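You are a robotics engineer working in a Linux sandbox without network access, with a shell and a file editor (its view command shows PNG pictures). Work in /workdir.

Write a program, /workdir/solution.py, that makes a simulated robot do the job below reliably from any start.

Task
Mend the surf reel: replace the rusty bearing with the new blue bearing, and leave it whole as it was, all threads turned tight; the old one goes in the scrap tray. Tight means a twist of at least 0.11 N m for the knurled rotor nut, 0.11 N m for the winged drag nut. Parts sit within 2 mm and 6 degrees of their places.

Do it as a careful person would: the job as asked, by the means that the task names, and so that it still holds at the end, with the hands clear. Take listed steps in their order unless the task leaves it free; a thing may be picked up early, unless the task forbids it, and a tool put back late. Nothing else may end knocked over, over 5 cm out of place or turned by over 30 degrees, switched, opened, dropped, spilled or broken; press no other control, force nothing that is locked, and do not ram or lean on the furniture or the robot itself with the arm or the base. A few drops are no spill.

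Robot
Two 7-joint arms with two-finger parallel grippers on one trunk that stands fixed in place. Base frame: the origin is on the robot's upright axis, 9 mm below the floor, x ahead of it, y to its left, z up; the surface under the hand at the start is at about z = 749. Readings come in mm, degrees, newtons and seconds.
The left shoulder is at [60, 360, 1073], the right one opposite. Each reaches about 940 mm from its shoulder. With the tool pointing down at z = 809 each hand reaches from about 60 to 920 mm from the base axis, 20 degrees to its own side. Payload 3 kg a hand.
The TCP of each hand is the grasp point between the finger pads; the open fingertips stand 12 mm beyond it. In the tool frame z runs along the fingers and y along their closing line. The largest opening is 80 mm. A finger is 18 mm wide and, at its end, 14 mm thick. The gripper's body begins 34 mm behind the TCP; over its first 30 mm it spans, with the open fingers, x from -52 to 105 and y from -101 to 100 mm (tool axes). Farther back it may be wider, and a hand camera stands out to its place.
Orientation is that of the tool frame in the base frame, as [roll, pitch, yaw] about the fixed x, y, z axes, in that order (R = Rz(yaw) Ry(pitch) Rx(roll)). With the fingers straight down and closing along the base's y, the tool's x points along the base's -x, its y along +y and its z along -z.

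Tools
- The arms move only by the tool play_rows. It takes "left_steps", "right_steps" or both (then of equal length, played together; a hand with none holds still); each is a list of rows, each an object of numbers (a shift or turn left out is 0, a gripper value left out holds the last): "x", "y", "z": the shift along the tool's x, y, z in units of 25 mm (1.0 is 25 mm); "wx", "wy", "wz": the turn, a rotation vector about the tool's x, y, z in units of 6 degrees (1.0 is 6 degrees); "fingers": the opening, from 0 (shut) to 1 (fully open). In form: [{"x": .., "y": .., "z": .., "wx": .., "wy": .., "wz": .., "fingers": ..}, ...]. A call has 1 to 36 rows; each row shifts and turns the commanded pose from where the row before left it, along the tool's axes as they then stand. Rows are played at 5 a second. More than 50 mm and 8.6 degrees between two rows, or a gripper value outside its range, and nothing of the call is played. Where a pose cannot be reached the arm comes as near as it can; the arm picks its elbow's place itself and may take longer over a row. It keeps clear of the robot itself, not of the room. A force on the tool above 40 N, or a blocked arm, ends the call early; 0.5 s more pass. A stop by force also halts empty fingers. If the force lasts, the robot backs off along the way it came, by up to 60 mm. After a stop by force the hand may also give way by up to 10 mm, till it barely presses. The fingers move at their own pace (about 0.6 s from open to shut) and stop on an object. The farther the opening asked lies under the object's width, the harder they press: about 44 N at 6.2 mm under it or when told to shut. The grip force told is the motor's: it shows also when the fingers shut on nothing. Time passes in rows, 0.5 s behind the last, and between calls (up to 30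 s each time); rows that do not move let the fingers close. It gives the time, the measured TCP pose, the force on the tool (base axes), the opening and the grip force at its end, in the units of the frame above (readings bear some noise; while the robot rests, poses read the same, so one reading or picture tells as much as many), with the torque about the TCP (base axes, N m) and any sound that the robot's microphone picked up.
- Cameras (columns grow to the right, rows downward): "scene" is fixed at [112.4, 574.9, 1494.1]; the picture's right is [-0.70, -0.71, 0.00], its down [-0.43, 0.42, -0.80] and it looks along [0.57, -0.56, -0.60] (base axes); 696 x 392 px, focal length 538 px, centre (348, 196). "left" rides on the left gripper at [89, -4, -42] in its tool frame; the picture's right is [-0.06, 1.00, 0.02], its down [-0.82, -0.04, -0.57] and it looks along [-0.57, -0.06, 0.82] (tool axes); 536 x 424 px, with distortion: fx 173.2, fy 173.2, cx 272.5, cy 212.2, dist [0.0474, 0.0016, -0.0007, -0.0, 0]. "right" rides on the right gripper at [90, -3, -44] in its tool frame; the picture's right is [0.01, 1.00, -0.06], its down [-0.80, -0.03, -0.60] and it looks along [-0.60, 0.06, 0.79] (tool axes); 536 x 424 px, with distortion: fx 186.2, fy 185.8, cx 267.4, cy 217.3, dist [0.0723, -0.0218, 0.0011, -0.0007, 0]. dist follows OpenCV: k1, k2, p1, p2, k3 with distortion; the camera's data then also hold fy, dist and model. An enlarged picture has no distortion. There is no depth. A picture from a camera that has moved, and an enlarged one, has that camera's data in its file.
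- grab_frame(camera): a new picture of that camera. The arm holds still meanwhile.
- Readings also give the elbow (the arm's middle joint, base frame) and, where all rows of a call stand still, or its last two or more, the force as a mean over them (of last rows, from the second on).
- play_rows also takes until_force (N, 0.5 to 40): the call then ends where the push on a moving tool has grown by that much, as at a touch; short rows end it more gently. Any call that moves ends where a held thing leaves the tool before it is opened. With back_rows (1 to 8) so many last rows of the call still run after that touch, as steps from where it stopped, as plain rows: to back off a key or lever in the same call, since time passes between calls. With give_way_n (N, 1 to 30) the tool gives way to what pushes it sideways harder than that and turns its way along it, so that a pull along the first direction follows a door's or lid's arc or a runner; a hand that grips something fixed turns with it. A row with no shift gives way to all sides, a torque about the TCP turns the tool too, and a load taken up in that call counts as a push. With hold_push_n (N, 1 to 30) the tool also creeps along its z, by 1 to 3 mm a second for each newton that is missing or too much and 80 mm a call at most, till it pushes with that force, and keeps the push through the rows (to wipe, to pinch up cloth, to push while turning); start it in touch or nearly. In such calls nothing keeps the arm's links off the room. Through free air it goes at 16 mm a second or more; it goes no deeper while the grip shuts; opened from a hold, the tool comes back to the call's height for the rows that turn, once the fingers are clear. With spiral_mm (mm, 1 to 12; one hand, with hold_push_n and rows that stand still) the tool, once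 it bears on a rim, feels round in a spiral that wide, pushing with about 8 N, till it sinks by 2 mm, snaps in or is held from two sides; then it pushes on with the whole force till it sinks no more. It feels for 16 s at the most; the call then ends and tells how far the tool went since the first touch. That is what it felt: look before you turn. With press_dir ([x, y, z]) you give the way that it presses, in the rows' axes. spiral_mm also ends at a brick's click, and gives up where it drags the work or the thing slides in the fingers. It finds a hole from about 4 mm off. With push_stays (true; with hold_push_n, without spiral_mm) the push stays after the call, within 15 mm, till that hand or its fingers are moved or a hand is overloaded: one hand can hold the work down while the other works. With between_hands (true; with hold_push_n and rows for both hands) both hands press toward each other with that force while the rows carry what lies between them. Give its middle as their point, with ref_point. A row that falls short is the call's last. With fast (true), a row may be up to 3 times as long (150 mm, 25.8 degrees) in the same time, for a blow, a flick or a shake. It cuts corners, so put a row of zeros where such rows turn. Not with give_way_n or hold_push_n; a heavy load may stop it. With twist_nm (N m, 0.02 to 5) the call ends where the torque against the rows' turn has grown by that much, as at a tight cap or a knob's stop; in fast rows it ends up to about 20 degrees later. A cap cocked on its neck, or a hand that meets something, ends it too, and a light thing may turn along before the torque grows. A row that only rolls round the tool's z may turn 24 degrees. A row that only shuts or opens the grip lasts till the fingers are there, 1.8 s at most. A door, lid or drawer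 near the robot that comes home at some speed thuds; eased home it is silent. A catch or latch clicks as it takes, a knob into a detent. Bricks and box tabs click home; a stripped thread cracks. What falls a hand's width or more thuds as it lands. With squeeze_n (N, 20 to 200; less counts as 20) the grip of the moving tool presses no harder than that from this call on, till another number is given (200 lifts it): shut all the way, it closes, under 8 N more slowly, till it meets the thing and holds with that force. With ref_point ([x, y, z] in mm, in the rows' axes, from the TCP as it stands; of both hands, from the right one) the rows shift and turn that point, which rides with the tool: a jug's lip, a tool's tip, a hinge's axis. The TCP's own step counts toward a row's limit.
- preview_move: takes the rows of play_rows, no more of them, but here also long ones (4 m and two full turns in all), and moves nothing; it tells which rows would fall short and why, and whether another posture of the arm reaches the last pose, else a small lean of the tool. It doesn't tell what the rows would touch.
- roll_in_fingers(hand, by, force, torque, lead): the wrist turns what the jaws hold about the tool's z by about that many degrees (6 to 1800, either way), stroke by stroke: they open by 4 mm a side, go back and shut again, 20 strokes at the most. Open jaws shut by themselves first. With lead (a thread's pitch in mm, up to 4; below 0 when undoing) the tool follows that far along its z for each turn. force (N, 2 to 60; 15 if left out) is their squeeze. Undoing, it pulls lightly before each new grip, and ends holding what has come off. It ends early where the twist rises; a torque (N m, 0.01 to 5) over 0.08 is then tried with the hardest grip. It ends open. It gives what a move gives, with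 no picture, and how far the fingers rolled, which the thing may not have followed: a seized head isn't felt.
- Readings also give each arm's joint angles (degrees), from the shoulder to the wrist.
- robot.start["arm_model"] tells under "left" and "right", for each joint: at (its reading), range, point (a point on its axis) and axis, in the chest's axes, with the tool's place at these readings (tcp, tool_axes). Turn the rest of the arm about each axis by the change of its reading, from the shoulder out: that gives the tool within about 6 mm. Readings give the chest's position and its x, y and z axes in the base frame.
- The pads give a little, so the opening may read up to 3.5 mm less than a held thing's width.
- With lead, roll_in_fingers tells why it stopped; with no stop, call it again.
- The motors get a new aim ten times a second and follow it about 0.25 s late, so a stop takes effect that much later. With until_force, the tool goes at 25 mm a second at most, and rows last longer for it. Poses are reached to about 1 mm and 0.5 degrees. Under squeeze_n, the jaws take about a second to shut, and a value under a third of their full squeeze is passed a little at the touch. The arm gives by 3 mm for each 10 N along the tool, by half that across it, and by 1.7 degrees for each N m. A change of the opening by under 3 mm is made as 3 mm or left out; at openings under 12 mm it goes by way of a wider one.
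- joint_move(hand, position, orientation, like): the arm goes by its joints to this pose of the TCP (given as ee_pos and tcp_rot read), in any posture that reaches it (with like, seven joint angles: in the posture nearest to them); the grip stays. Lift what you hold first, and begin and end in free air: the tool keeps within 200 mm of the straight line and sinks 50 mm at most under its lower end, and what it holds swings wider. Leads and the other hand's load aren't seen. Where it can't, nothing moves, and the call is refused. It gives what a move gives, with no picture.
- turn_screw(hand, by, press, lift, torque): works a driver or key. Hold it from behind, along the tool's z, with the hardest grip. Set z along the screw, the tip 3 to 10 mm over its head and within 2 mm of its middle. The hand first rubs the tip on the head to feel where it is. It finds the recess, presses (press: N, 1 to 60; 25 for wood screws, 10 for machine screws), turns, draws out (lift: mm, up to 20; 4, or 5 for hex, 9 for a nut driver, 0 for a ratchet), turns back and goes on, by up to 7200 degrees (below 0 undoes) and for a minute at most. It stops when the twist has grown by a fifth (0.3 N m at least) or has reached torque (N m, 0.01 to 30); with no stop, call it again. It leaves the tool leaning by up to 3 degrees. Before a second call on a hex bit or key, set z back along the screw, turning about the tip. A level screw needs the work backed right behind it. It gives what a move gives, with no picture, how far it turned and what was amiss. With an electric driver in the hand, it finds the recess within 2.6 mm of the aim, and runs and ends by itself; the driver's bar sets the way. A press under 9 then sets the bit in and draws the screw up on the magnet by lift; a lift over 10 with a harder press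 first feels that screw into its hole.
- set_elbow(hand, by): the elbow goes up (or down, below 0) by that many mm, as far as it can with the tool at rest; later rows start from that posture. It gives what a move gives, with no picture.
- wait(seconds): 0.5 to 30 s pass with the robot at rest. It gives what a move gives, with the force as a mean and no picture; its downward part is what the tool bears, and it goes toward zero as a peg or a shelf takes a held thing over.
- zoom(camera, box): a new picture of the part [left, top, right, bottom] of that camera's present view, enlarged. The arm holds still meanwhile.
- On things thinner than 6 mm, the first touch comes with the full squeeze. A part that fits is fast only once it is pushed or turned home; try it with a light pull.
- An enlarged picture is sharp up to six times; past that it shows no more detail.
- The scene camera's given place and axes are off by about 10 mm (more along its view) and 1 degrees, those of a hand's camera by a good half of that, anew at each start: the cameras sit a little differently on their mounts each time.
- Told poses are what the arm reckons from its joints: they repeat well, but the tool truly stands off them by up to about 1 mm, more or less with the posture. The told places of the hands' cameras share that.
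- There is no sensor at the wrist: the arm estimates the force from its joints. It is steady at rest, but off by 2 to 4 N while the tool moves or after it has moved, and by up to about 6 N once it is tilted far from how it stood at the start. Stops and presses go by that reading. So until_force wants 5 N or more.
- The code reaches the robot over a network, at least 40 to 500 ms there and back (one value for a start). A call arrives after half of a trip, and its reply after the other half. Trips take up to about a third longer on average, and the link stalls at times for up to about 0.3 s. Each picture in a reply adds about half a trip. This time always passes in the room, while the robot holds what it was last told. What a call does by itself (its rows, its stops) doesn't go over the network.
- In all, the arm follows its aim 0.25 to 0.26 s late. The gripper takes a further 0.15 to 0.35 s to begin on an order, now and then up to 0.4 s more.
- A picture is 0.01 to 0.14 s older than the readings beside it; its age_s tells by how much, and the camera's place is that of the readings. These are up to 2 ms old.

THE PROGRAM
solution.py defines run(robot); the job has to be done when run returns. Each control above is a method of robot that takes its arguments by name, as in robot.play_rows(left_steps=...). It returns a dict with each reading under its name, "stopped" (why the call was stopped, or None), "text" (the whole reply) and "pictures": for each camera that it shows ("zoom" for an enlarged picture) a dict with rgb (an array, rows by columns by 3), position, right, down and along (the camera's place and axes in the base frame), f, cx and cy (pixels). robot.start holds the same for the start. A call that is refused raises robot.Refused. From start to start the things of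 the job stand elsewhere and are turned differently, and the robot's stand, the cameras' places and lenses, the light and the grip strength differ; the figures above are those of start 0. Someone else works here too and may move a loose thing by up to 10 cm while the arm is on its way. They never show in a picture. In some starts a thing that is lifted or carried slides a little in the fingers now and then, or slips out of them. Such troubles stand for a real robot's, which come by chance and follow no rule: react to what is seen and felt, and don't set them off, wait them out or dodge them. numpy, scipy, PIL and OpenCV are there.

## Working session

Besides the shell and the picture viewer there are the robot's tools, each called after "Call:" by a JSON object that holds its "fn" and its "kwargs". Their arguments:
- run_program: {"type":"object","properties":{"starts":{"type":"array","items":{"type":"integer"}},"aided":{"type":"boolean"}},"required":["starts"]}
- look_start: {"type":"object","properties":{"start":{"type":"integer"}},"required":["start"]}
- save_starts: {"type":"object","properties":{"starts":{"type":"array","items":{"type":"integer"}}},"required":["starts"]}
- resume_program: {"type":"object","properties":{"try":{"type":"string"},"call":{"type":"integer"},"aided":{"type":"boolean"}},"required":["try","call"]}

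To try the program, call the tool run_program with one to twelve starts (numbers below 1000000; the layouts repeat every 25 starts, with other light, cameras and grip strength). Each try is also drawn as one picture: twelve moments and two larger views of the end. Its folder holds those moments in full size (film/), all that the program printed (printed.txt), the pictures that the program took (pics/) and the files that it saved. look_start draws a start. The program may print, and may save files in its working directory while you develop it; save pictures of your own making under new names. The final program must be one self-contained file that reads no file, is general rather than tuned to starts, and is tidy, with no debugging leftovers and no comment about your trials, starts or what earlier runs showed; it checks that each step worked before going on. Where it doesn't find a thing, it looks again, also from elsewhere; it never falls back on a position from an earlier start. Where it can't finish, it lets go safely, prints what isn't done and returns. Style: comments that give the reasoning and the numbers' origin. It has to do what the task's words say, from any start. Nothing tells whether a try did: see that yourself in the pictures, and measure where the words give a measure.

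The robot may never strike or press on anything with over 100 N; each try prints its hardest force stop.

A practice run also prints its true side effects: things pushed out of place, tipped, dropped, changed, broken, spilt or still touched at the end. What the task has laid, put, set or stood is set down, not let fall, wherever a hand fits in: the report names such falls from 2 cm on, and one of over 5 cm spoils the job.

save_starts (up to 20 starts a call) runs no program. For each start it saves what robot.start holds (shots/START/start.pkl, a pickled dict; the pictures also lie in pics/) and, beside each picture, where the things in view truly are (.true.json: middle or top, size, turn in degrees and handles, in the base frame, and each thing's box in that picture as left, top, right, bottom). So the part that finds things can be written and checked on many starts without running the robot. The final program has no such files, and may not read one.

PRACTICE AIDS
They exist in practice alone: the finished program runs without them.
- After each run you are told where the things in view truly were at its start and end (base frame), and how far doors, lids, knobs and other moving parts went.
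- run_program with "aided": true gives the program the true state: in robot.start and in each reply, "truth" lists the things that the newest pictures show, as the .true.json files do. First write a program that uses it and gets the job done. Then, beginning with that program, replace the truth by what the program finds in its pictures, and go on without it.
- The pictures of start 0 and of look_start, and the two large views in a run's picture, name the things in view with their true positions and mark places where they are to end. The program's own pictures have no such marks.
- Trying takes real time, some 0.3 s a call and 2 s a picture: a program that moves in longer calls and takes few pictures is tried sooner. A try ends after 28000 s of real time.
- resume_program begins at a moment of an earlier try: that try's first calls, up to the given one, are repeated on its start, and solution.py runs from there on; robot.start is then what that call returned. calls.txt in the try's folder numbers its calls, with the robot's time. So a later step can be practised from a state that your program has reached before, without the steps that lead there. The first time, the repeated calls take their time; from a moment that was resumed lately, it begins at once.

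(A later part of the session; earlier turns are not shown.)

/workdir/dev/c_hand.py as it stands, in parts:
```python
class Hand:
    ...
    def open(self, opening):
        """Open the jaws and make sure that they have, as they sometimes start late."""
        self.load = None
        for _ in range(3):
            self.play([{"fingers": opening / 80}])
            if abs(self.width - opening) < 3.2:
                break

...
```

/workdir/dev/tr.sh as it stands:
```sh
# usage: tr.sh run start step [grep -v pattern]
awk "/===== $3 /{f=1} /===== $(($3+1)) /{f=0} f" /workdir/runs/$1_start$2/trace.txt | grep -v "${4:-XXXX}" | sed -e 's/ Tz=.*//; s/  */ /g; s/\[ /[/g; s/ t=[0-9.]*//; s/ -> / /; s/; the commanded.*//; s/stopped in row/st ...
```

Call:
{"fn": "run_program", "kwargs": {"starts": [50,53,55,56,58,59], "aided": true}}

```text
start 50: the program ran to its end; ended at 2015 s after 843 calls; force stops 0; side effects: none; picture: runs/060_start50/film.png
truly, at the start (base frame, mm): blue bearing middle [453.0, 65.0, 754.0], turned -21.0 degrees; surf reel rotor middle [607.0, 84.0, 861.0], turned -89.0 degrees; surf reel spool middle [599.0, 84.0, 881.0], turned -89.0 degrees; winged drag nut middle [599.0, 84.0, 915.0], turned -89.0 degrees; scrap tray top [666.0, -88.0, 753.0], turned -97.0 degrees; red pawl middle [530.0, 432.0, 753.0], turned -20.0 degrees; pawl spring middle [619.0, 333.0, 753.0], turned -167.0 degrees; red pawl middle [571.0, 435.0, 753.0], turned -19.0 degrees; wooden grip middle [516.0, 518.0, 761.0], turned -71.0 degrees; pawl spring middle [636.0, 432.0, 753.0], turned -160.0 degrees; fly reel spool middle [717.0, 354.0, 769.0], turned -131.0 degrees; bronze click wheel middle [563.0, 530.0, 752.0], turned -135.0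 degrees
truly, at the end (base frame, mm): surf reel rotor middle [607.0, 84.0, 861.0], turned -89.0 degrees; surf reel spool middle [599.0, 84.0, 881.0], turned -92.0 degrees; winged drag nut middle [599.0, 84.0, 915.0], turned 164.0 degrees; rusty bearing middle [666.0, -87.0, 758.0], turned -98.0 degrees; scrap tray top [666.0, -88.0, 753.0], turned -97.0 degrees; twin grip handle middle [428.0, -635.0, 764.0], turned -101.0 degrees; brass drive gear middle [428.0, -517.0, 754.0], turned -64.0 degrees; pinion gear middle [479.0, -505.0, 756.0], turned -137.0 degrees
axis [599.   83.3 749.7] slack 0.07 91.0 1.0 left
The reel is mended.
0:30 1:28 2:169 3:34 4:24 5:36 6:34 7:307 8:55 9:39 10:89 11:76 12:77 13:56 14:208 15:354 16:39 17:41 18:49 19:49 20:173 21:25

start 53: the program ran to its end; ended at 1604 s after 777 calls; force stops 0; side effects: none; picture: runs/060_start53/film.png
truly, at the start (base frame, mm): blue bearing middle [540.0, 142.0, 739.0], turned 134.0 degrees; surf reel rotor middle [661.0, 46.0, 845.0], turned -95.0 degrees; surf reel spool middle [652.0, 47.0, 866.0], turned -95.0 degrees; winged drag nut middle [652.0, 47.0, 901.0], turned -116.0 degrees; scrap tray top [618.0, -129.0, 737.0], turned -114.0 degrees; scrap tray middle [618.0, -129.0, 744.0], turned -114.0 degrees; gear cover middle [657.0, -419.0, 752.0], turned -130.0 degrees; red pawl middle [627.0, 371.0, 737.0], turned -20.0 degrees; pawl spring middle [709.0, 295.0, 737.0], turned 162.0 degrees; red pawl middle [691.0, 356.0, 737.0], turned -2.0 degrees; bronze click wheel middle [617.0, 416.0, 737.0], turned -115.0 degrees
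truly, at the end (base frame, mm): blue bearing middle [653.0, 47.0, 827.0], turned -66.0 degrees; surf reel rotor middle [661.0, 46.0, 845.0], turned -95.0 degrees; red spool shim middle [652.0, 47.0, 863.0], turned -98.0 degrees; surf reel spool middle [652.0, 47.0, 866.0], turned -98.0 degrees; knurled rotor nut middle [652.0, 47.0, 846.0], turned -27.0 degrees; winged drag nut middle [652.0, 47.0, 900.0], turned -16.0 degrees; rusty bearing middle [617.0, -129.0, 743.0], turned -94.0 degrees; scrap tray top [618.0, -129.0, 737.0], turned -114.0 degrees
axis [652.4  46.8 734. ] slack 0.57 64.0 -5.0 left
The reel is mended.
0:22 1:21 2:148 3:30 4:20 5:33 6:31 7:274 8:45 9:35 10:82 11:64 12:64 13:40 14:42 15:325 16:27 17:39 18:36 19:40 20:147 21:19

start 55: the program ran to its end; ended at 1769 s after 784 calls; force stops 0; side effects: none; picture: runs/060_start55/film.png
truly, at the start (base frame, mm): blue bearing middle [551.0, 162.0, 747.0], turned 173.0 degrees; surf reel rotor middle [583.0, 43.0, 853.0], turned -89.0 degrees; surf reel spool middle [575.0, 43.0, 874.0], turned -89.0 degrees; winged drag nut middle [575.0, 43.0, 909.0], turned -164.0 degrees; scrap tray top [549.0, -163.0, 745.0], turned -105.0 degrees; red pawl middle [503.0, 299.0, 745.0], turned 25.0 degrees; pawl spring middle [640.0, 362.0, 745.0], turned -171.0 degrees; red pawl middle [478.0, 398.0, 745.0], turned -19.0 degrees
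truly, at the end (base frame, mm): blue bearing middle [575.0, 42.0, 835.0], turned -128.0 degrees; surf reel rotor middle [584.0, 43.0, 853.0], turned -90.0 degrees; surf reel spool middle [575.0, 43.0, 874.0], turned -92.0 degrees; winged drag nut middle [575.0, 43.0, 908.0], turned 164.0 degrees; rusty bearing middle [548.0, -163.0, 751.0], turned -48.0 degrees; scrap tray top [549.0, -163.0, 745.0], turned -105.0 degrees; brass drive gear middle [471.0, -566.0, 746.0], turned -98.0 degrees; wooden grip middle [515.0, 560.0, 754.0], turned -107.0 degrees; twin grip handle middle [434.0, -716.0, 756.0], turned -80.0 degrees
axis [574.4  42.9 742.1] slack 1.79 15.0 0.5 left
The reel is mended.
0:26 1:59 2:135 3:37 4:25 5:33 6:33 7:297 8:50 9:40 10:84 11:77 12:87 13:47 14:49 15:346 16:10 17:38 18:40 19:47 20:163 21:23

start 56: the program ran to its end; ended at 1781 s after 851 calls; force stops 1, the hardest at 40 N; side effects: none; picture: runs/060_start56/film.png
truly, at the start (base frame, mm): blue bearing middle [640.0, 92.0, 745.0], turned 73.0 degrees; surf reel rotor middle [538.0, 3.0, 852.0], turned -92.0 degrees; surf reel spool middle [530.0, 4.0, 872.0], turned -92.0 degrees; winged drag nut middle [530.0, 4.0, 907.0], turned 86.0 degrees; scrap tray top [476.0, -134.0, 743.0], turned -118.0 degrees; gear cover middle [577.0, -469.0, 759.0], turned -142.0 degrees; scrap tray middle [476.0, -134.0, 751.0], turned -118.0 degrees; pawl spring middle [555.0, 265.0, 744.0], turned -150.0 degrees; white spacer sleeve middle [612.0, -573.0, 748.0], turned -96.0 degrees; gear bridge middle [403.0, -472.0, 777.0], turned -96.0 degrees
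truly, at the end (base frame, mm): blue bearing middle [530.0, 3.0, 833.0], turned 161.0 degrees; bearing retainer middle [530.0, 3.0, 836.0], turned -107.0 degrees; surf reel rotor middle [539.0, 3.0, 852.0], turned -90.0 degrees; clicker gear middle [530.0, 3.0, 864.0], turned -95.0 degrees; red spool shim middle [530.0, 3.0, 869.0], turned -129.0 degrees; surf reel spool middle [530.0, 3.0, 872.0], turned -110.0 degrees; winged drag nut middle [530.0, 4.0, 906.0], turned 164.0 degrees; rusty bearing middle [474.0, -135.0, 749.0], turned -71.0 degrees; scrap tray top [476.0, -134.0, 743.0], turned -118.0 degrees; brass drive gear middle [388.0, -600.0, 745.0], turned -76.0 degrees; pinion gear middle [452.0, -561.0, 747.0], turned -76.0 degrees; wooden grip middle [471.0, 495.0, 752.0], turned -120.0 degrees; twin grip handle middle [348.0, -705.0, 755.0], turned -48.0 degrees; red sealed bearing middle [483.0, -592.0, 745.0], turned -122.0 degrees; gear bridge middle [403.0, -472.0, 777.0], turned -96.0 degrees
axis [529.5   3.7 740.4] slack 1.39 86.0 -1.5 left
!! 902.4 13 retainer stopped in row 2 (left hand): the force on the tool passed its limit a
The reel is mended.
0:23 1:34 2:121 3:34 4:24 5:33 6:32 7:283 8:49 9:38 10:84 11:67 12:69 13:51 14:47 15:471 16:9 17:39 18:38 19:43 20:149 21:20

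start 58: the program ran to its end; ended at 2092 s after 919 calls; force stops 1, the hardest at 40 N; side effects: none; picture: runs/060_start58/film.png
truly, at the start (base frame, mm): blue bearing middle [670.0, 123.0, 746.0], turned -48.0 degrees; surf reel rotor middle [640.0, 13.0, 852.0], turned -89.0 degrees; surf reel spool middle [632.0, 13.0, 873.0], turned -89.0 degrees; winged drag nut middle [632.0, 13.0, 907.0], turned -89.0 degrees; scrap tray top [581.0, -152.0, 744.0], turned -83.0 degrees; pawl spring middle [663.0, 261.0, 744.0], turned 144.0 degrees; red pawl middle [536.0, 300.0, 744.0], turned 27.0 degrees; red pawl middle [575.0, 341.0, 744.0], turned 19.0 degrees; pawl spring middle [679.0, 367.0, 744.0], turned -172.0 degrees; bronze click wheel middle [620.0, 392.0, 744.0], turned -121.0 degrees; scrap tray middle [581.0, -152.0, 751.0], turned -83.0 degrees; fly reel spool middle [780.0, 393.0, 760.0], turned -105.0 degrees
truly, at the end (base frame, mm): blue bearing middle [632.0, 12.0, 834.0], turned 27.0 degrees; surf reel rotor middle [641.0, 13.0, 852.0], turned -89.0 degrees; red spool shim middle [632.0, 12.0, 870.0], turned -44.0 degrees; surf reel spool middle [632.0, 13.0, 873.0], turned -89.0 degrees; winged drag nut middle [632.0, 13.0, 912.0], turned 0.0 degrees; rusty bearing middle [577.0, -153.0, 750.0], turned -164.0 degrees; scrap tray top [581.0, -152.0, 744.0], turned -83.0 degrees; brass drive gear middle [457.0, -572.0, 745.0], turned -122.0 degrees
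axis [630.8  12.5 741.8] slack 0.07 91.0 0.5 left
!! 1800.1 15 nut stopped in row 5 (left hand): the force on the tool passed its limit a
Couldn't refit and tighten the drag nut: the drag nut can't be gripped.
Not done: refit and tighten the drag nut; check the reel.
0:27 1:167 2:158 3:33 4:24 5:34 6:40 7:297 8:50 9:38 10:84 11:76 12:83 13:46 14:51 15:607 16:10 17:40 18:108 19:48

start 59: the program ran to its end; ended at 1704 s after 811 calls; force stops 1, the hardest at 50 N; side effects: none; picture: runs/060_start59/film.png
truly, at the start (base frame, mm): blue bearing middle [695.0, 79.0, 745.0], turned 93.0 degrees; surf reel rotor middle [771.0, -83.0, 851.0], turned -90.0 degrees; surf reel spool middle [762.0, -83.0, 872.0], turned -90.0 degrees; winged drag nut middle [762.0, -83.0, 907.0], turned 22.0 degrees; scrap tray top [767.0, -237.0, 743.0], turned -123.0 degrees; red pawl middle [705.0, 236.0, 743.0], turned 81.0 degrees; red pawl middle [714.0, 284.0, 743.0], turned 3.0 degrees; wooden grip middle [691.0, 356.0, 752.0], turned -104.0 degrees; pawl spring middle [815.0, 155.0, 743.0], turned -169.0 degrees; bronze click wheel middle [790.0, 289.0, 743.0], turned -54.0 degrees; pawl spring middle [824.0, 326.0, 743.0], turned -158.0 degrees
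truly, at the end (base frame, mm): blue bearing middle [763.0, -83.0, 833.0], turned -86.0 degrees; surf reel rotor middle [771.0, -83.0, 851.0], turned -90.0 degrees; surf reel spool middle [762.0, -83.0, 872.0], turned -79.0 degrees; winged drag nut middle [762.0, -83.0, 906.0], turned 164.0 degrees; rusty bearing middle [766.0, -237.0, 749.0], turned -100.0 degrees; scrap tray top [767.0, -237.0, 743.0], turned -123.0 degrees
axis [761.7 -81.7 740.5] slack 1.30 22.0 0.5 right
!! 882.9 12 bearing right hand out of reach, approached as far as the arm can: row 16 (row
!! 885.0 12 bearing right hand out of reach, approached as far as the arm can: row 6 (row 
!! 887.4 12 bearing right hand out of reach, approached as far as the arm can: row 8 (row 
!! 955.4 13 retainer stopped in row 2 (right hand): the force on the tool passed its limit 
The reel is mended.
0:25 1:66 2:132 3:31 4:21 5:32 6:32 7:279 8:45 9:35 10:82 11:73 12:93 13:44 14:46 15:323 16:28 17:33 18:38 19:45 20:158 21:24
```

```bash
cd /workdir; sh dev/tr.sh 060 58 20 | tail -22; echo; sh dev/tr.sh 060 58 15 "^ move -" | cut -c1-110 | head -150 | grep -v "grip 19.1 True\|torque grew\|^ move True"
```

```text
 move 0.0 0.0 True #905 l at=[-120.1 39.6 -0.1] y=0 l=0 w=29.8 F=[-0.5 -1.1 2. ]
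 feel True #905 l at=[-120.1 39.6 -0.1] y=0 l=0 w=29.8 F=[-0.5 -1.1 2. ]
 settle 0.6 None #905 l at=[-120.1 39.6 -0.1] y=0 l=0 w=29.8 F=[-0.5 -1.1 2. ]
 grip 6.2 200 True #906 l at=[-120.2 39.8 0.7] y=0 l=0 w=6.3 F=[-0.8 -0.9 3.9]
 pick drag nut 0.0 True #906 l at=[-120.4 39.8 0. ] y=0 l=0 w=6.3 F=[-0.8 -0.9 3.9]
 fetch drag nut None #906 l at=[-120.4 39.8 0. ] y=0 l=0 w=6.3 F=[-0.8 -0.9 3.9]
 move 0 0.0 True #908 l at=[-0.1 -0.3 168.8] y=0 l=0 w=6.3 F=[-0.3 -1. 1.1]
 feel True #908 l at=[-0.1 -0.3 168.8] y=0 l=0 w=6.3 F=[-0.3 -1. 1.1]
 travel 0 0.0 True #908 l at=[-0.1 -0.3 168.8] y=0 l=0 w=6.3 F=[-0.3 -1. 1.1]
 settle None #908 l at=[-0.1 -0.3 168.8] y=0 l=0 w=6.3 F=[-0.3 -1. 1.1]
 move 0 0.0 True #909 l at=[-0. -0.4 162.7] y=0 l=0 w=6.3 F=[-1.2 -1. 4.5]
 feel True #909 l at=[-0. -0.4 162.7] y=0 l=0 w=6.3 F=[-1.2 -1. 4.5]
 move 0 0.0 True #910 l at=[-0. -0.4 162.7] y=0 l=0 w=6.3 F=[-1.2 -1. 4.4]
 feel True #910 l at=[-0. -0.4 162.7] y=0 l=0 w=6.3 F=[-1.2 -1. 4.4]
 grip 6.2 True #911 l at=[-0. -0.4 162.7] y=0 l=0 w=6.5 F=[-0.6 -1.1 4. ]
 roll -180 -0.5 True #912 l at=[0.8 -0.4 162.4] y=-180 l=0 w=6.5 F=[1.1 1. 7.4]
 roll 180.0 True #914 l at=[0.4 0.1 160.8] y=0 l=0 w=42.4 F=[0.8 -0.3 0. ]
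 settle 0.8 None #914 l at=[0.6 0.1 161.5] y=0 l=0 w=42.4 F=[0.8 -0.3 0. ]
 grip 6.2 False #916 l at=[0.3 -0.1 161.5] y=0 l=0 w=12.7 F=[0.7 -0.1 0.3]
 move 0.0 0.0 True #918 l at=[0.2 -0.8 230.2] y=0 l=0 w=20.7 F=[0.6 0.2 0.5]
 feel True #918 l at=[0.2 -0.8 230.2] y=0 l=0 w=20.7 F=[0.6 0.2 0.5]
 move 0.0 0.0 True #919 l at=[-248.4 568. 441.4] y=0 l=0 w=20.7 F=[0. -0.8 2. ]

===== 15 refit and tighten the rotor nut
 travel 0 True #542 l at=[-240.6 39.9 190.5] y=0 l=0 w=16.1 F=[0.7 0.1 0.1]
 TRUTH None surf reel rotor [-150.8 169.2 28.7] [9.2 0.2 112.7] -90.0 0
 roll -180 True #545 l at=[-239.8 40.2 189.6] y=-180 l=0 w=16.1 F=[0.1 -0.6 0.6]
 spot (0, 0) 0.0 0.77 0.75 [-241. 40.3] [-241.3 40.2]
 sight rotor nut 0.3 0.7615411887105945 #547 l at=[-239.7 40.2 189.6] y=-180 l=0 w=16.1 F=[0. -0.6 0.7]
 move 0.0 0.0 True #551 l at=[-240.1 40.7 8.3] y=0 l=0 w=27.2 F=[-0.3 -0.7 0.9]
 feel True #551 l at=[-240.1 40.7 8.3] y=0 l=0 w=27.2 F=[-0.3 -0.7 0.9]
 travel 0.0 0.0 27 True #551 l at=[-240.1 40.7 8.3] y=0 l=0 w=27.2 F=[-0.3 -0.7 0.9]
 settle 0.6 None #552 l at=[-241.1 40.1 9.5] y=0 l=0 w=27.2 F=[0.2 -0.7 0.5]
 move 0.0 0.0 True #553 l at=[-241. 40.8 -0.2] y=0 l=0 w=27.2 F=[0.6 -0.6 0.3]
 feel True #553 l at=[-241. 40.8 -0.2] y=0 l=0 w=27.2 F=[0.6 -0.6 0.3]
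 settle 0.6 None #553 l at=[-241. 40.8 -0.2] y=0 l=0 w=27.2 F=[0.6 -0.6 0.3]
 grip 19.1 200 True #554 l at=[-241. 40.7 -0.1] y=0 l=0 w=19.4 F=[0.6 -0.7 0.3]
 pick rotor nut 0.0 True #554 l at=[-241.1 40.7 0. ] y=0 l=0 w=19.4 F=[0.6 -0.7 0.3]
 fetch rotor nut None #554 l at=[-241.1 40.7 0. ] y=0 l=0 w=19.4 F=[0.6 -0.7 0.3]
 move -44.5 0.0 True #556 l at=[0.3 -0.1 169.6] y=-44 l=0 w=19.4 F=[0.2 -0.6 1. ]
 feel True #556 l at=[0.3 -0.1 169.6] y=-44 l=0 w=19.4 F=[0.2 -0.6 1. ]
 travel -44.5 0.0 True #556 l at=[0.3 -0.1 169.6] y=-44 l=0 w=19.4 F=[0.2 -0.6 1. ]
 settle None #556 l at=[0.3 -0.1 169.6] y=-44 l=0 w=19.4 F=[0.2 -0.6 1. ]
 move -44.5 0.0 True #557 l at=[-0.7 -0.4 160.6] y=-44 l=0 w=19.4 F=[0.3 -0.4 0.4]
 feel True #557 l at=[-0.7 -0.4 160.6] y=-44 l=0 w=19.4 F=[0.3 -0.4 0.4]
 move -44.5 0.0 True #558 l at=[0.3 -0.2 113.5] y=-44 l=0 w=19.4 F=[0.1 1.2 3.9]
 feel True #558 l at=[0.3 -0.2 113.5] y=-44 l=0 w=19.4 F=[0.1 1.2 3.9]
 | stop 3 (left hand): force changed by as much as was asked
 move -44.5 0.0 False #559 l at=[0.3 -0.2 113.4] y=-44 l=0 w=19.4 F=[-0.5 -0.7 0.3]
 move -34.5 0.0 True #560 l at=[0.1 -0.1 115.9] y=-34 l=0 w=19.4 F=[-0.7 0.5 0. ]
 move -44.5 0.0 True #561 l at=[-0.6 -0.3 172.4] y=-44 l=0 w=19.4 F=[-1.2 0.3 -1. ]
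 move 0.0 0.0 True #563 l at=[-240.2 129.9 11.5] y=0 l=0 w=19.4 F=[0.3 -0.3 0.6]
 feel True #563 l at=[-240.2 129.9 11.5] y=0 l=0 w=19.4 F=[0.3 -0.3 0.6]
 travel 0.0 0.0 True #563 l at=[-240.2 129.9 11.5] y=0 l=0 w=19.4 F=[0.3 -0.3 0.6]
 | stop 7 (left hand): force changed by as much as was asked
 move 0.0 0.0 False #564 l at=[-240. 129.5 0. ] y=0 l=0 w=19.4 F=[1.1 -0.1 1. ]
 move 0.0 0.0 True #565 l at=[-239.9 129.5 2.9] y=0 l=0 w=19.4 F=[0.9 0.6 0.7]
 | stop 2 (left hand): force changed by as much as was asked
 move 0.0 0.0 False #566 l at=[-239.7 130.4 -0.2] y=0 l=0 w=19.4 F=[0.2 0.5 0.6]
 feel False #566 l at=[-239.7 130.4 -0.2] y=0 l=0 w=19.4 F=[0.2 0.5 0.6]
 lower rotor nut 0.0 0.0 True #567 l at=[-239.7 130.4 -0.2] y=0 l=0 w=27.4 F=[0.2 0.4 0.5]
 set_down rotor nut None #567 l at=[-239.7 130.4 -0.2] y=0 l=0 w=27.4 F=[0.2 0.4 0.5]
 travel 0 True #568 l at=[-241. 129.5 189.4] y=0 l=0 w=27.4 F=[0.7 -0.6 0.2]
 TRUTH None knurled rotor nut [-239.8 39.2 7.7] [-238.8 130.2 7.7] 25.0 0
 roll -180 True #571 l at=[-240.6 129. 190.2] y=-180 l=0 w=27.4 F=[0.8 -0.9 0.5]
 spot (0, 0) 0.0 0.78 0.76 [-238.7 131.1] [-239.8 130.7]
 sight rotor nut 0.3 0.7675292839311445 #573 l at=[-240.7 129.4 190.1] y=-180 l=0 w=27.4 F=[0.7 -1. 0.6]
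 move 0.0 0.0 True #577 l at=[-239.5 131.3 8.8] y=0 l=0 w=27.4 F=[0.2 -0.2 0.1]
 feel True #577 l at=[-239.5 131.3 8.8] y=0 l=0 w=27.4 F=[0.2 -0.2 0.1]
 travel 0.0 0.0 27 True #577 l at=[-239.5 131.3 8.8] y=0 l=0 w=27.4 F=[0.2 -0.2 0.1]
 settle 0.6 None #577 l at=[-239.5 131.3 8.8] y=0 l=0 w=27.4 F=[0.2 -0.2 0.1]
 move 0.0 0.0 True #578 l at=[-239.5 131. 0.3] y=0 l=0 w=27.4 F=[0.1 0.1 1. ]
 feel True #578 l at=[-239.5 131. 0.3] y=0 l=0 w=27.4 F=[0.1 0.1 1. ]
 settle 0.6 None #578 l at=[-239.5 131. 0.3] y=0 l=0 w=27.4 F=[0.1 0.1 1. ]
 grip 19.1 200 True #579 l at=[-239.6 130.9 0.3] y=0 l=0 w=19.4 F=[0.2 0. 1. ]
 pick rotor nut 0.0 True #579 l at=[-239.3 130.9 0. ] y=0 l=0 w=19.4 F=[0.2 0. 1. ]
 fetch rotor nut None #579 l at=[-239.3 130.9 0. ] y=0 l=0 w=19.4 F=[0.2 0. 1. ]
 move -44.5 0.0 True #581 l at=[0.1 0.7 169.8] y=-44 l=0 w=19.4 F=[0.2 0.6 -0.2]
 feel True #581 l at=[0.1 0.7 169.8] y=-44 l=0 w=19.4 F=[0.2 0.6 -0.2]
 travel -44.5 0.0 True #581 l at=[0.1 0.7 169.8] y=-44 l=0 w=19.4 F=[0.2 0.6 -0.2]
 settle None #583 l at=[0.1 0.4 168.6] y=-44 l=0 w=19.4 F=[0.4 0.5 0.4]
 move -44.5 0.0 True #584 l at=[0.2 0.2 159.8] y=-44 l=0 w=19.4 F=[0.4 0.7 0.3]
 feel True #584 l at=[0.2 0.2 159.8] y=-44 l=0 w=19.4 F=[0.4 0.7 0.3]
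 | stop 13 (left hand): force changed by as much as was asked
 move -44.5 0.0 False #585 l at=[0.5 -0.2 113.6] y=-44 l=0 w=19.4 F=[1. 0.6 0.5]
 move -44.5 0.0 True #586 l at=[-0.2 0.3 117. ] y=-44 l=0 w=19.4 F=[2.9 -1.3 -0.9]
 move -44.5 0.0 True #587 l at=[0.4 -0.1 113.6] y=-44 l=0 w=19.4 F=[1.2 0. 5.7]
 feel True #587 l at=[0.4 -0.1 113.6] y=-44 l=0 w=19.4 F=[1.2 0. 5.7]
 move -44.5 0.0 True #588 l at=[-0.1 0.2 172.4] y=-44 l=0 w=19.4 F=[0.9 -0.5 -0.9]
 move 0.0 0.0 True #590 l at=[-239.7 131.6 12.5] y=0 l=0 w=19.4 F=[0. 1.8 1.4]
 feel True #590 l at=[-239.7 131.6 12.5] y=0 l=0 w=19.4 F=[0. 1.8 1.4]
 travel 0.0 0.0 True #590 l at=[-239.7 131.6 12.5] y=0 l=0 w=19.4 F=[0. 1.8 1.4]
 move 0.0 0.0 True #591 l at=[-240.2 131.4 0.7] y=0 l=0 w=19.4 F=[0.2 1.6 4.3]
 feel True #591 l at=[-240.2 131.4 0.7] y=0 l=0 w=19.4 F=[0.2 1.6 4.3]
 lower rotor nut 0.0 0.0 True #592 l at=[-240.4 131.3 0.7] y=0 l=0 w=27.4 F=[0.5 0.9 0.7]
 set_down rotor nut None #592 l at=[-240.4 131.3 0.7] y=0 l=0 w=27.4 F=[0.5 0.9 0.7]
 travel 0 True #593 l at=[-239.4 131.4 190.3] y=0 l=0 w=27.4 F=[1. 0.1 -0.4]
 roll -180 True #596 l at=[-239.5 131. 190.9] y=-180 l=0 w=27.4 F=[0.8 0.2 0.6]
 spot (0, 0) 0.0 0.76 0.77 [-240.3 131.8] [-241.4 131.5]
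 sight rotor nut 0.3 0.765046588809893 #598 l at=[-239.6 131.5 190.8] y=-180 l=0 w=27.4 F=[0.5 0. 0.8]
 move 0.0 0.0 True #602 l at=[-240.4 133.6 9.4] y=0 l=0 w=27.4 F=[1.1 -0.5 1.3]
 feel True #602 l at=[-240.4 133.6 9.4] y=0 l=0 w=27.4 F=[1.1 -0.5 1.3]
 travel 0.0 0.0 27 True #602 l at=[-240.4 133.6 9.4] y=0 l=0 w=27.4 F=[1.1 -0.5 1.3]
 settle 0.6 None #604 l at=[-241.2 131.9 8.9] y=0 l=0 w=27.4 F=[1. -0.5 0.8]
 move 0.0 0.0 True #605 l at=[-241.5 131.7 -0.3] y=0 l=0 w=27.4 F=[0.9 -0.7 0.6]
 feel True #605 l at=[-241.5 131.7 -0.3] y=0 l=0 w=27.4 F=[0.9 -0.7 0.6]
 settle 0.6 None #606 l at=[-241.4 131.9 -0.2] y=0 l=0 w=27.4 F=[0.9 -0.8 0.7]
 grip 19.1 200 True #607 l at=[-240.9 131.2 -0.5] y=0 l=0 w=19.4 F=[0.8 -0.5 0.5]
 pick rotor nut 0.0 True #607 l at=[-240.9 131.2 0. ] y=0 l=0 w=19.4 F=[0.8 -0.5 0.5]
 fetch rotor nut None #607 l at=[-240.9 131.2 0. ] y=0 l=0 w=19.4 F=[0.8 -0.5 0.5]
 move -44.5 0.0 True #609 l at=[-0.3 -1.3 168.4] y=-44 l=0 w=19.4 F=[-0.2 0.4 1.4]
 feel True #609 l at=[-0.3 -1.3 168.4] y=-44 l=0 w=19.4 F=[-0.2 0.4 1.4]
 travel -44.5 0.0 True #609 l at=[-0.3 -1.3 168.4] y=-44 l=0 w=19.4 F=[-0.2 0.4 1.4]
 settle None #611 l at=[-0.3 0.2 169.2] y=-44 l=0 w=19.4 F=[-0.3 0.1 1.1]
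 move -44.5 0.0 True #612 l at=[-0.3 -0.2 160.1] y=-44 l=0 w=19.4 F=[0.4 0.2 1.8]
 feel True #612 l at=[-0.3 -0.2 160.1] y=-44 l=0 w=19.4 F=[0.4 0.2 1.8]
 | stop 13 (left hand): force changed by as much as was asked
 move -44.5 0.0 False #613 l at=[0.2 -0.5 113.3] y=-44 l=0 w=19.4 F=[0.5 0.5 0.4]
 move -44.5 0.0 True #614 l at=[-0.2 0.3 116.7] y=-44 l=0 w=19.4 F=[1.5 -0.4 -0.7]
 move -44.5 0.0 True #615 l at=[-0.1 0.3 113.7] y=-44 l=0 w=19.4 F=[1.5 -0.3 5.8]
 feel True #615 l at=[-0.1 0.3 113.7] y=-44 l=0 w=19.4 F=[1.5 -0.3 5.8]
 move -44.5 0.0 True #616 l at=[-0.7 1.5 172.3] y=-44 l=0 w=19.4 F=[0.1 0.5 -0.4]
 move 0.0 0.0 True #618 l at=[-240.7 131.4 12.5] y=0 l=0 w=19.4 F=[0.9 0.5 0.2]
 feel True #618 l at=[-240.7 131.4 12.5] y=0 l=0 w=19.4 F=[0.9 0.5 0.2]
 travel 0.0 0.0 True #618 l at=[-240.7 131.4 12.5] y=0 l=0 w=19.4 F=[0.9 0.5 0.2]
 move 0.0 0.0 True #619 l at=[-240. 131.5 1.1] y=0 l=0 w=19.4 F=[1.7 0. 4.8]
 feel True #619 l at=[-240. 131.5 1.1] y=0 l=0 w=19.4 F=[1.7 0. 4.8]
 lower rotor nut 0.0 0.0 True #620 l at=[-240.2 131.6 1.1] y=0 l=0 w=27.4 F=[1.4 -0.4 0.3]
 set_down rotor nut None #620 l at=[-240.2 131.6 1.1] y=0 l=0 w=27.4 F=[1.4 -0.4 0.3]
 travel 0 True #621 l at=[-240.2 131.4 190.1] y=0 l=0 w=27.4 F=[0.7 0.3 0.2]
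 roll -180 True #624 l at=[-240.3 131.3 189.7] y=-180 l=0 w=27.4 F=[-0.3 0.4 0.9]
 spot (0, 0) 0.0 0.76 0.76 [-239.9 132.1] [-240.8 131.7]
 sight rotor nut 0.3 0.7584088579693808 #626 l at=[-239.8 131. 190. ] y=-180 l=0 w=27.4 F=[0. 0.5 0.6]
 move 0.0 0.0 True #630 l at=[-240.8 133.1 9.1] y=0 l=0 w=27.4 F=[-0.2 -0.2 1.1]
 feel True #630 l at=[-240.8 133.1 9.1] y=0 l=0 w=27.4 F=[-0.2 -0.2 1.1]
 travel 0.0 0.0 27 True #630 l at=[-240.8 133.1 9.1] y=0 l=0 w=27.4 F=[-0.2 -0.2 1.1]
 settle 0.6 None #632 l at=[-240.8 131.7 9.2] y=0 l=0 w=27.4 F=[-0.2 0. 1.2]
 move 0.0 0.0 True #633 l at=[-240.8 132. -0.1] y=0 l=0 w=27.4 F=[-0.2 -0.4 1.5]
 feel True #633 l at=[-240.8 132. -0.1] y=0 l=0 w=27.4 F=[-0.2 -0.4 1.5]
 settle 0.6 None #633 l at=[-240.8 132. -0.1] y=0 l=0 w=27.4 F=[-0.2 -0.4 1.5]
 grip 19.1 200 True #634 l at=[-240.8 132. -0.1] y=0 l=0 w=19.4 F=[-0.2 -0.3 1.4]
 pick rotor nut 0.0 True #634 l at=[-240.3 132. 0. ] y=0 l=0 w=19.4 F=[-0.2 -0.3 1.4]
 fetch rotor nut None #634 l at=[-240.3 132. 0. ] y=0 l=0 w=19.4 F=[-0.2 -0.3 1.4]
 move -44.5 0.0 True #636 l at=[-0.5 -0.6 168.6] y=-44 l=0 w=19.4 F=[1.4 0. 0.1]
 feel True #636 l at=[-0.5 -0.6 168.6] y=-44 l=0 w=19.4 F=[1.4 0. 0.1]
 travel -44.5 0.0 True #636 l at=[-0.5 -0.6 168.6] y=-44 l=0 w=19.4 F=[1.4 0. 0.1]
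 settle None #641 l at=[0.3 0.1 168.9] y=-44 l=0 w=19.4 F=[1.2 0.3 -0.2]
 move -44.5 0.0 True #642 l at=[0.3 -0.2 159.7] y=-44 l=0 w=19.4 F=[1.6 0.3 0.8]
 feel True #642 l at=[0.3 -0.2 159.7] y=-44 l=0 w=19.4 F=[1.6 0.3 0.8]
 | stop 13 (left hand): force changed by as much as was asked
 move -44.5 0.0 False #643 l at=[0. -0.1 112.5] y=-44 l=0 w=19.4 F=[1.1 1. 1.3]
 move -44.5 0.0 True #644 l at=[0.1 -0. 114.3] y=-44 l=0 w=19.4 F=[1.3 1.2 0.3]
 move -44.5 0.0 True #645 l at=[0.4 -0.2 112.6] y=-44 l=0 w=19.4 F=[0.9 1.6 4.6]
 feel True #645 l at=[0.4 -0.2 112.6] y=-44 l=0 w=19.4 F=[0.9 1.6 4.6]
 roll -90 -0.6 True #646 l at=[0.8 -0.1 112.4] y=-134 l=0 w=19.4 F=[2.4 -2.1 5.2]
 move -89.5 25 True #650 l at=[0.1 -0. 144.8] y=-90 l=25 w=24.3 F=[0.4 0.1 0.7]
 feel True #650 l at=[0.1 -0. 144.8] y=-90 l=25 w=24.3 F=[0.4 0.1 0.7]
 travel -89.5 25 25 True #650 l at=[0.1 -0. 144.8] y=-90 l=25 w=24.3 F=[0.4 0.1 0.7]
```

```bash
cd /workdir && grep "#91[1-6] " runs/060_start58/trace.txt | cut -c1-130; cat > /tmp/t.py <<'EOF'
import glob,re,numpy as np
R={12:121,13:91,14:84,15:112,17:121,18:127,19:107.8,20:162.7};out={k:[] for k in R}
for f in sorted(glob.glob('/workdir/runs/0[56][09]_*/trace.txt')):
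    if '050' in f: continue
    k=None;st=0;last=None
    for l in open(f):
        m=re.match(r'===== (\d+)',l)
        if m: k=int(m[1]);st=0
        if k not in R: continue
        if l.startswith('  fetch'): st=1;last=None
        m=re.search(r'at=\[ *(\S+) +(\S+) +(\S+?) *\]',l)
        if st==1 and l.startswith('  travel'): st=2;n=0
        elif st==2 and l.startswith('    feel'):
            n+=1
            if n==2: out[k].append(round(float(m[3])-R[k],1));st=0
for k in R: print(k,sorted(out[k]))
EOF
python3 /tmp/t.py; sh dev/tr.sh 060 59 13 | tail -14; sh dev/tr.sh 060 56 13 | tail -12
```

```text
    grip 6.2 -> True #911 t=2072.0 l at=[ -0.   -0.4 162.7] y=0 l=0 w=6.5 g=20 F=[-0.6 -1.1  4. ] Tz=-0.01 j=[44. 97. 57. 49.] err
    roll -180 -0.5 -> True #912 t=2074.6 l at=[  0.8  -0.4 162.4] y=-180 l=0 w=6.5 g=20 F=[1.1 1.  7.4] Tz=-0.02 j=[  69.   95.   
    roll 180.0 -> True #914 t=2079.2 l at=[  0.4   0.1 160.8] y=0 l=0 w=42.4 g=0 F=[ 0.8 -0.3  0. ] Tz=0.0 j=[43. 97. 57. 49.] err
    settle 0.8 -> None #914 t=2079.2 l at=[  0.6   0.1 161.5] y=0 l=0 w=42.4 g=0 F=[ 0.8 -0.3  0. ] Tz=0.0 j=[43. 97. 57. 49.] err
    grip 6.2 -> False #916 t=2083.2 l at=[  0.3  -0.1 161.5] y=0 l=0 w=12.7 g=19 F=[ 0.7 -0.1  0.3] Tz=0.07 j=[43. 97. 57. 49.] er
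12 [-1.6, -1.3, -1.2, -1.2, -1.2, -1.0, -1.0, -1.0, -0.9, -0.8, -0.5, -0.1]
13 [-0.6, -0.6, -0.3, -0.3, -0.2, -0.2, -0.1, 0.0, 0.0, 0.1, 0.1, 0.2]
14 [-0.8, -0.8, -0.7, -0.6, -0.6, -0.6, -0.6, -0.6, -0.4, -0.3, -0.1, 0.0]
15 [-0.2, 0.1, 0.1, 0.3, 0.5, 0.5, 0.5, 0.6, 0.6, 0.6, 0.8, 1.0, 1.5, 1.6, 1.7]
17 [-0.4, -0.3, -0.3, -0.2, -0.1, 0.0, 0.0, 0.1, 0.2, 0.2, 0.3, 1.4]
18 [-115.2, -0.3, -0.2, -0.2, -0.1, -0.1, -0.1, -0.1, 0.0, 0.1, 0.5, 1.0, 1.5]
19 [-73.4, -0.2, 0.0, 0.1, 0.1, 0.1, 0.1, 0.1, 0.3, 0.3, 0.3, 0.4, 0.4]
20 [0.0, 0.2, 0.3, 0.3, 0.5, 0.6, 0.8]
 move 142.1 -35 True #456 r at=[-241.4 70.9 0.4] y=142 l=-35 w=42.6 F=[-0.3 2.1 -0.5]
 feel True #456 r at=[-241.4 70.9 0.4] y=142 l=-35 w=42.6 F=[-0.3 2.1 -0.5]
 settle 0.6 None #456 r at=[-241.4 70.9 0.4] y=142 l=-35 w=42.6 F=[-0.3 2.1 -0.5]
 grip 32.3 200 True #457 r at=[-241.4 70.8 0.3] y=142 l=-35 w=31.8 F=[-0.2 2.1 -0.6]
 pick retainer 142.1 True #457 r at=[-241.3 70.6 -0. ] y=142 l=-35 w=31.8 F=[-0.2 2.1 -0.6]
 fetch retainer None #457 r at=[-241.3 70.6 -0. ] y=142 l=-35 w=31.8 F=[-0.2 2.1 -0.6]
 move 126.6 -35 True #459 r at=[0.2 -0.3 169.5] y=127 l=-35 w=31.8 F=[0.5 1.7 -0.4]
 feel True #459 r at=[0.2 -0.3 169.5] y=127 l=-35 w=31.8 F=[0.5 1.7 -0.4]
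 travel 126.6 -35 True #459 r at=[0.2 -0.3 169.5] y=127 l=-35 w=31.8 F=[0.5 1.7 -0.4]
 settle None #459 r at=[0.2 -0.3 169.5] y=127 l=-35 w=31.8 F=[0.5 1.7 -0.4]
 move 126.6 -35 True #460 r at=[0.3 -0.2 160.3] y=127 l=-35 w=31.8 F=[-0.3 1.7 -1. ]
 feel True #460 r at=[0.3 -0.2 160.3] y=127 l=-35 w=31.8 F=[-0.3 1.7 -1. ]
 move 126.6 -35 True #461 r at=[-0.2 0.1 91. ] y=127 l=-35 w=31.8 F=[0.3 2.6 0.9]
 feel True #461 r at=[-0.2 0.1 91. ] y=127 l=-35 w=31.8 F=[0.3 2.6 0.9]
 pick retainer -145.8 True #442 l at=[-160. -99.7 0. ] y=-146 l=-35 w=31.8 F=[-2.1 0.6 -0.3]
 fetch retainer None #442 l at=[-160. -99.7 0. ] y=-146 l=-35 w=31.8 F=[-2.1 0.6 -0.3]
 move -142.2 -35 True #444 l at=[-0.1 0.8 169.5] y=-142 l=-35 w=31.8 F=[-0.6 -0.6 0.8]
 feel True #444 l at=[-0.1 0.8 169.5] y=-142 l=-35 w=31.8 F=[-0.6 -0.6 0.8]
 travel -142.2 -35 True #444 l at=[-0.1 0.8 169.5] y=-142 l=-35 w=31.8 F=[-0.6 -0.6 0.8]
 move True #445 l at=[0.5 0.4 169. ] y=-142 l=-35 w=31.8 F=[-1.4 -0.6 1.3]
 move True #446 l at=[-0.2 -0.4 169.1] y=-142 l=-35 w=31.8 F=[-0.5 0.4 0.4]
 settle None #446 l at=[-0.2 -0.4 169.1] y=-142 l=-35 w=31.8 F=[-0.5 0.4 0.4]
 move -142.2 -35 True #447 l at=[-0.3 -0.3 160.1] y=-142 l=-35 w=31.8 F=[0.9 -1.5 0.6]
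 feel True #447 l at=[-0.3 -0.3 160.1] y=-142 l=-35 w=31.8 F=[0.9 -1.5 0.6]
 move -142.2 -35 True #448 l at=[-0.7 -0.4 90.9] y=-142 l=-35 w=31.8 F=[-1.2 0.4 3.7]
 feel True #448 l at=[-0.7 -0.4 90.9] y=-142 l=-35 w=31.8 F=[-1.2 0.4 3.7]
```

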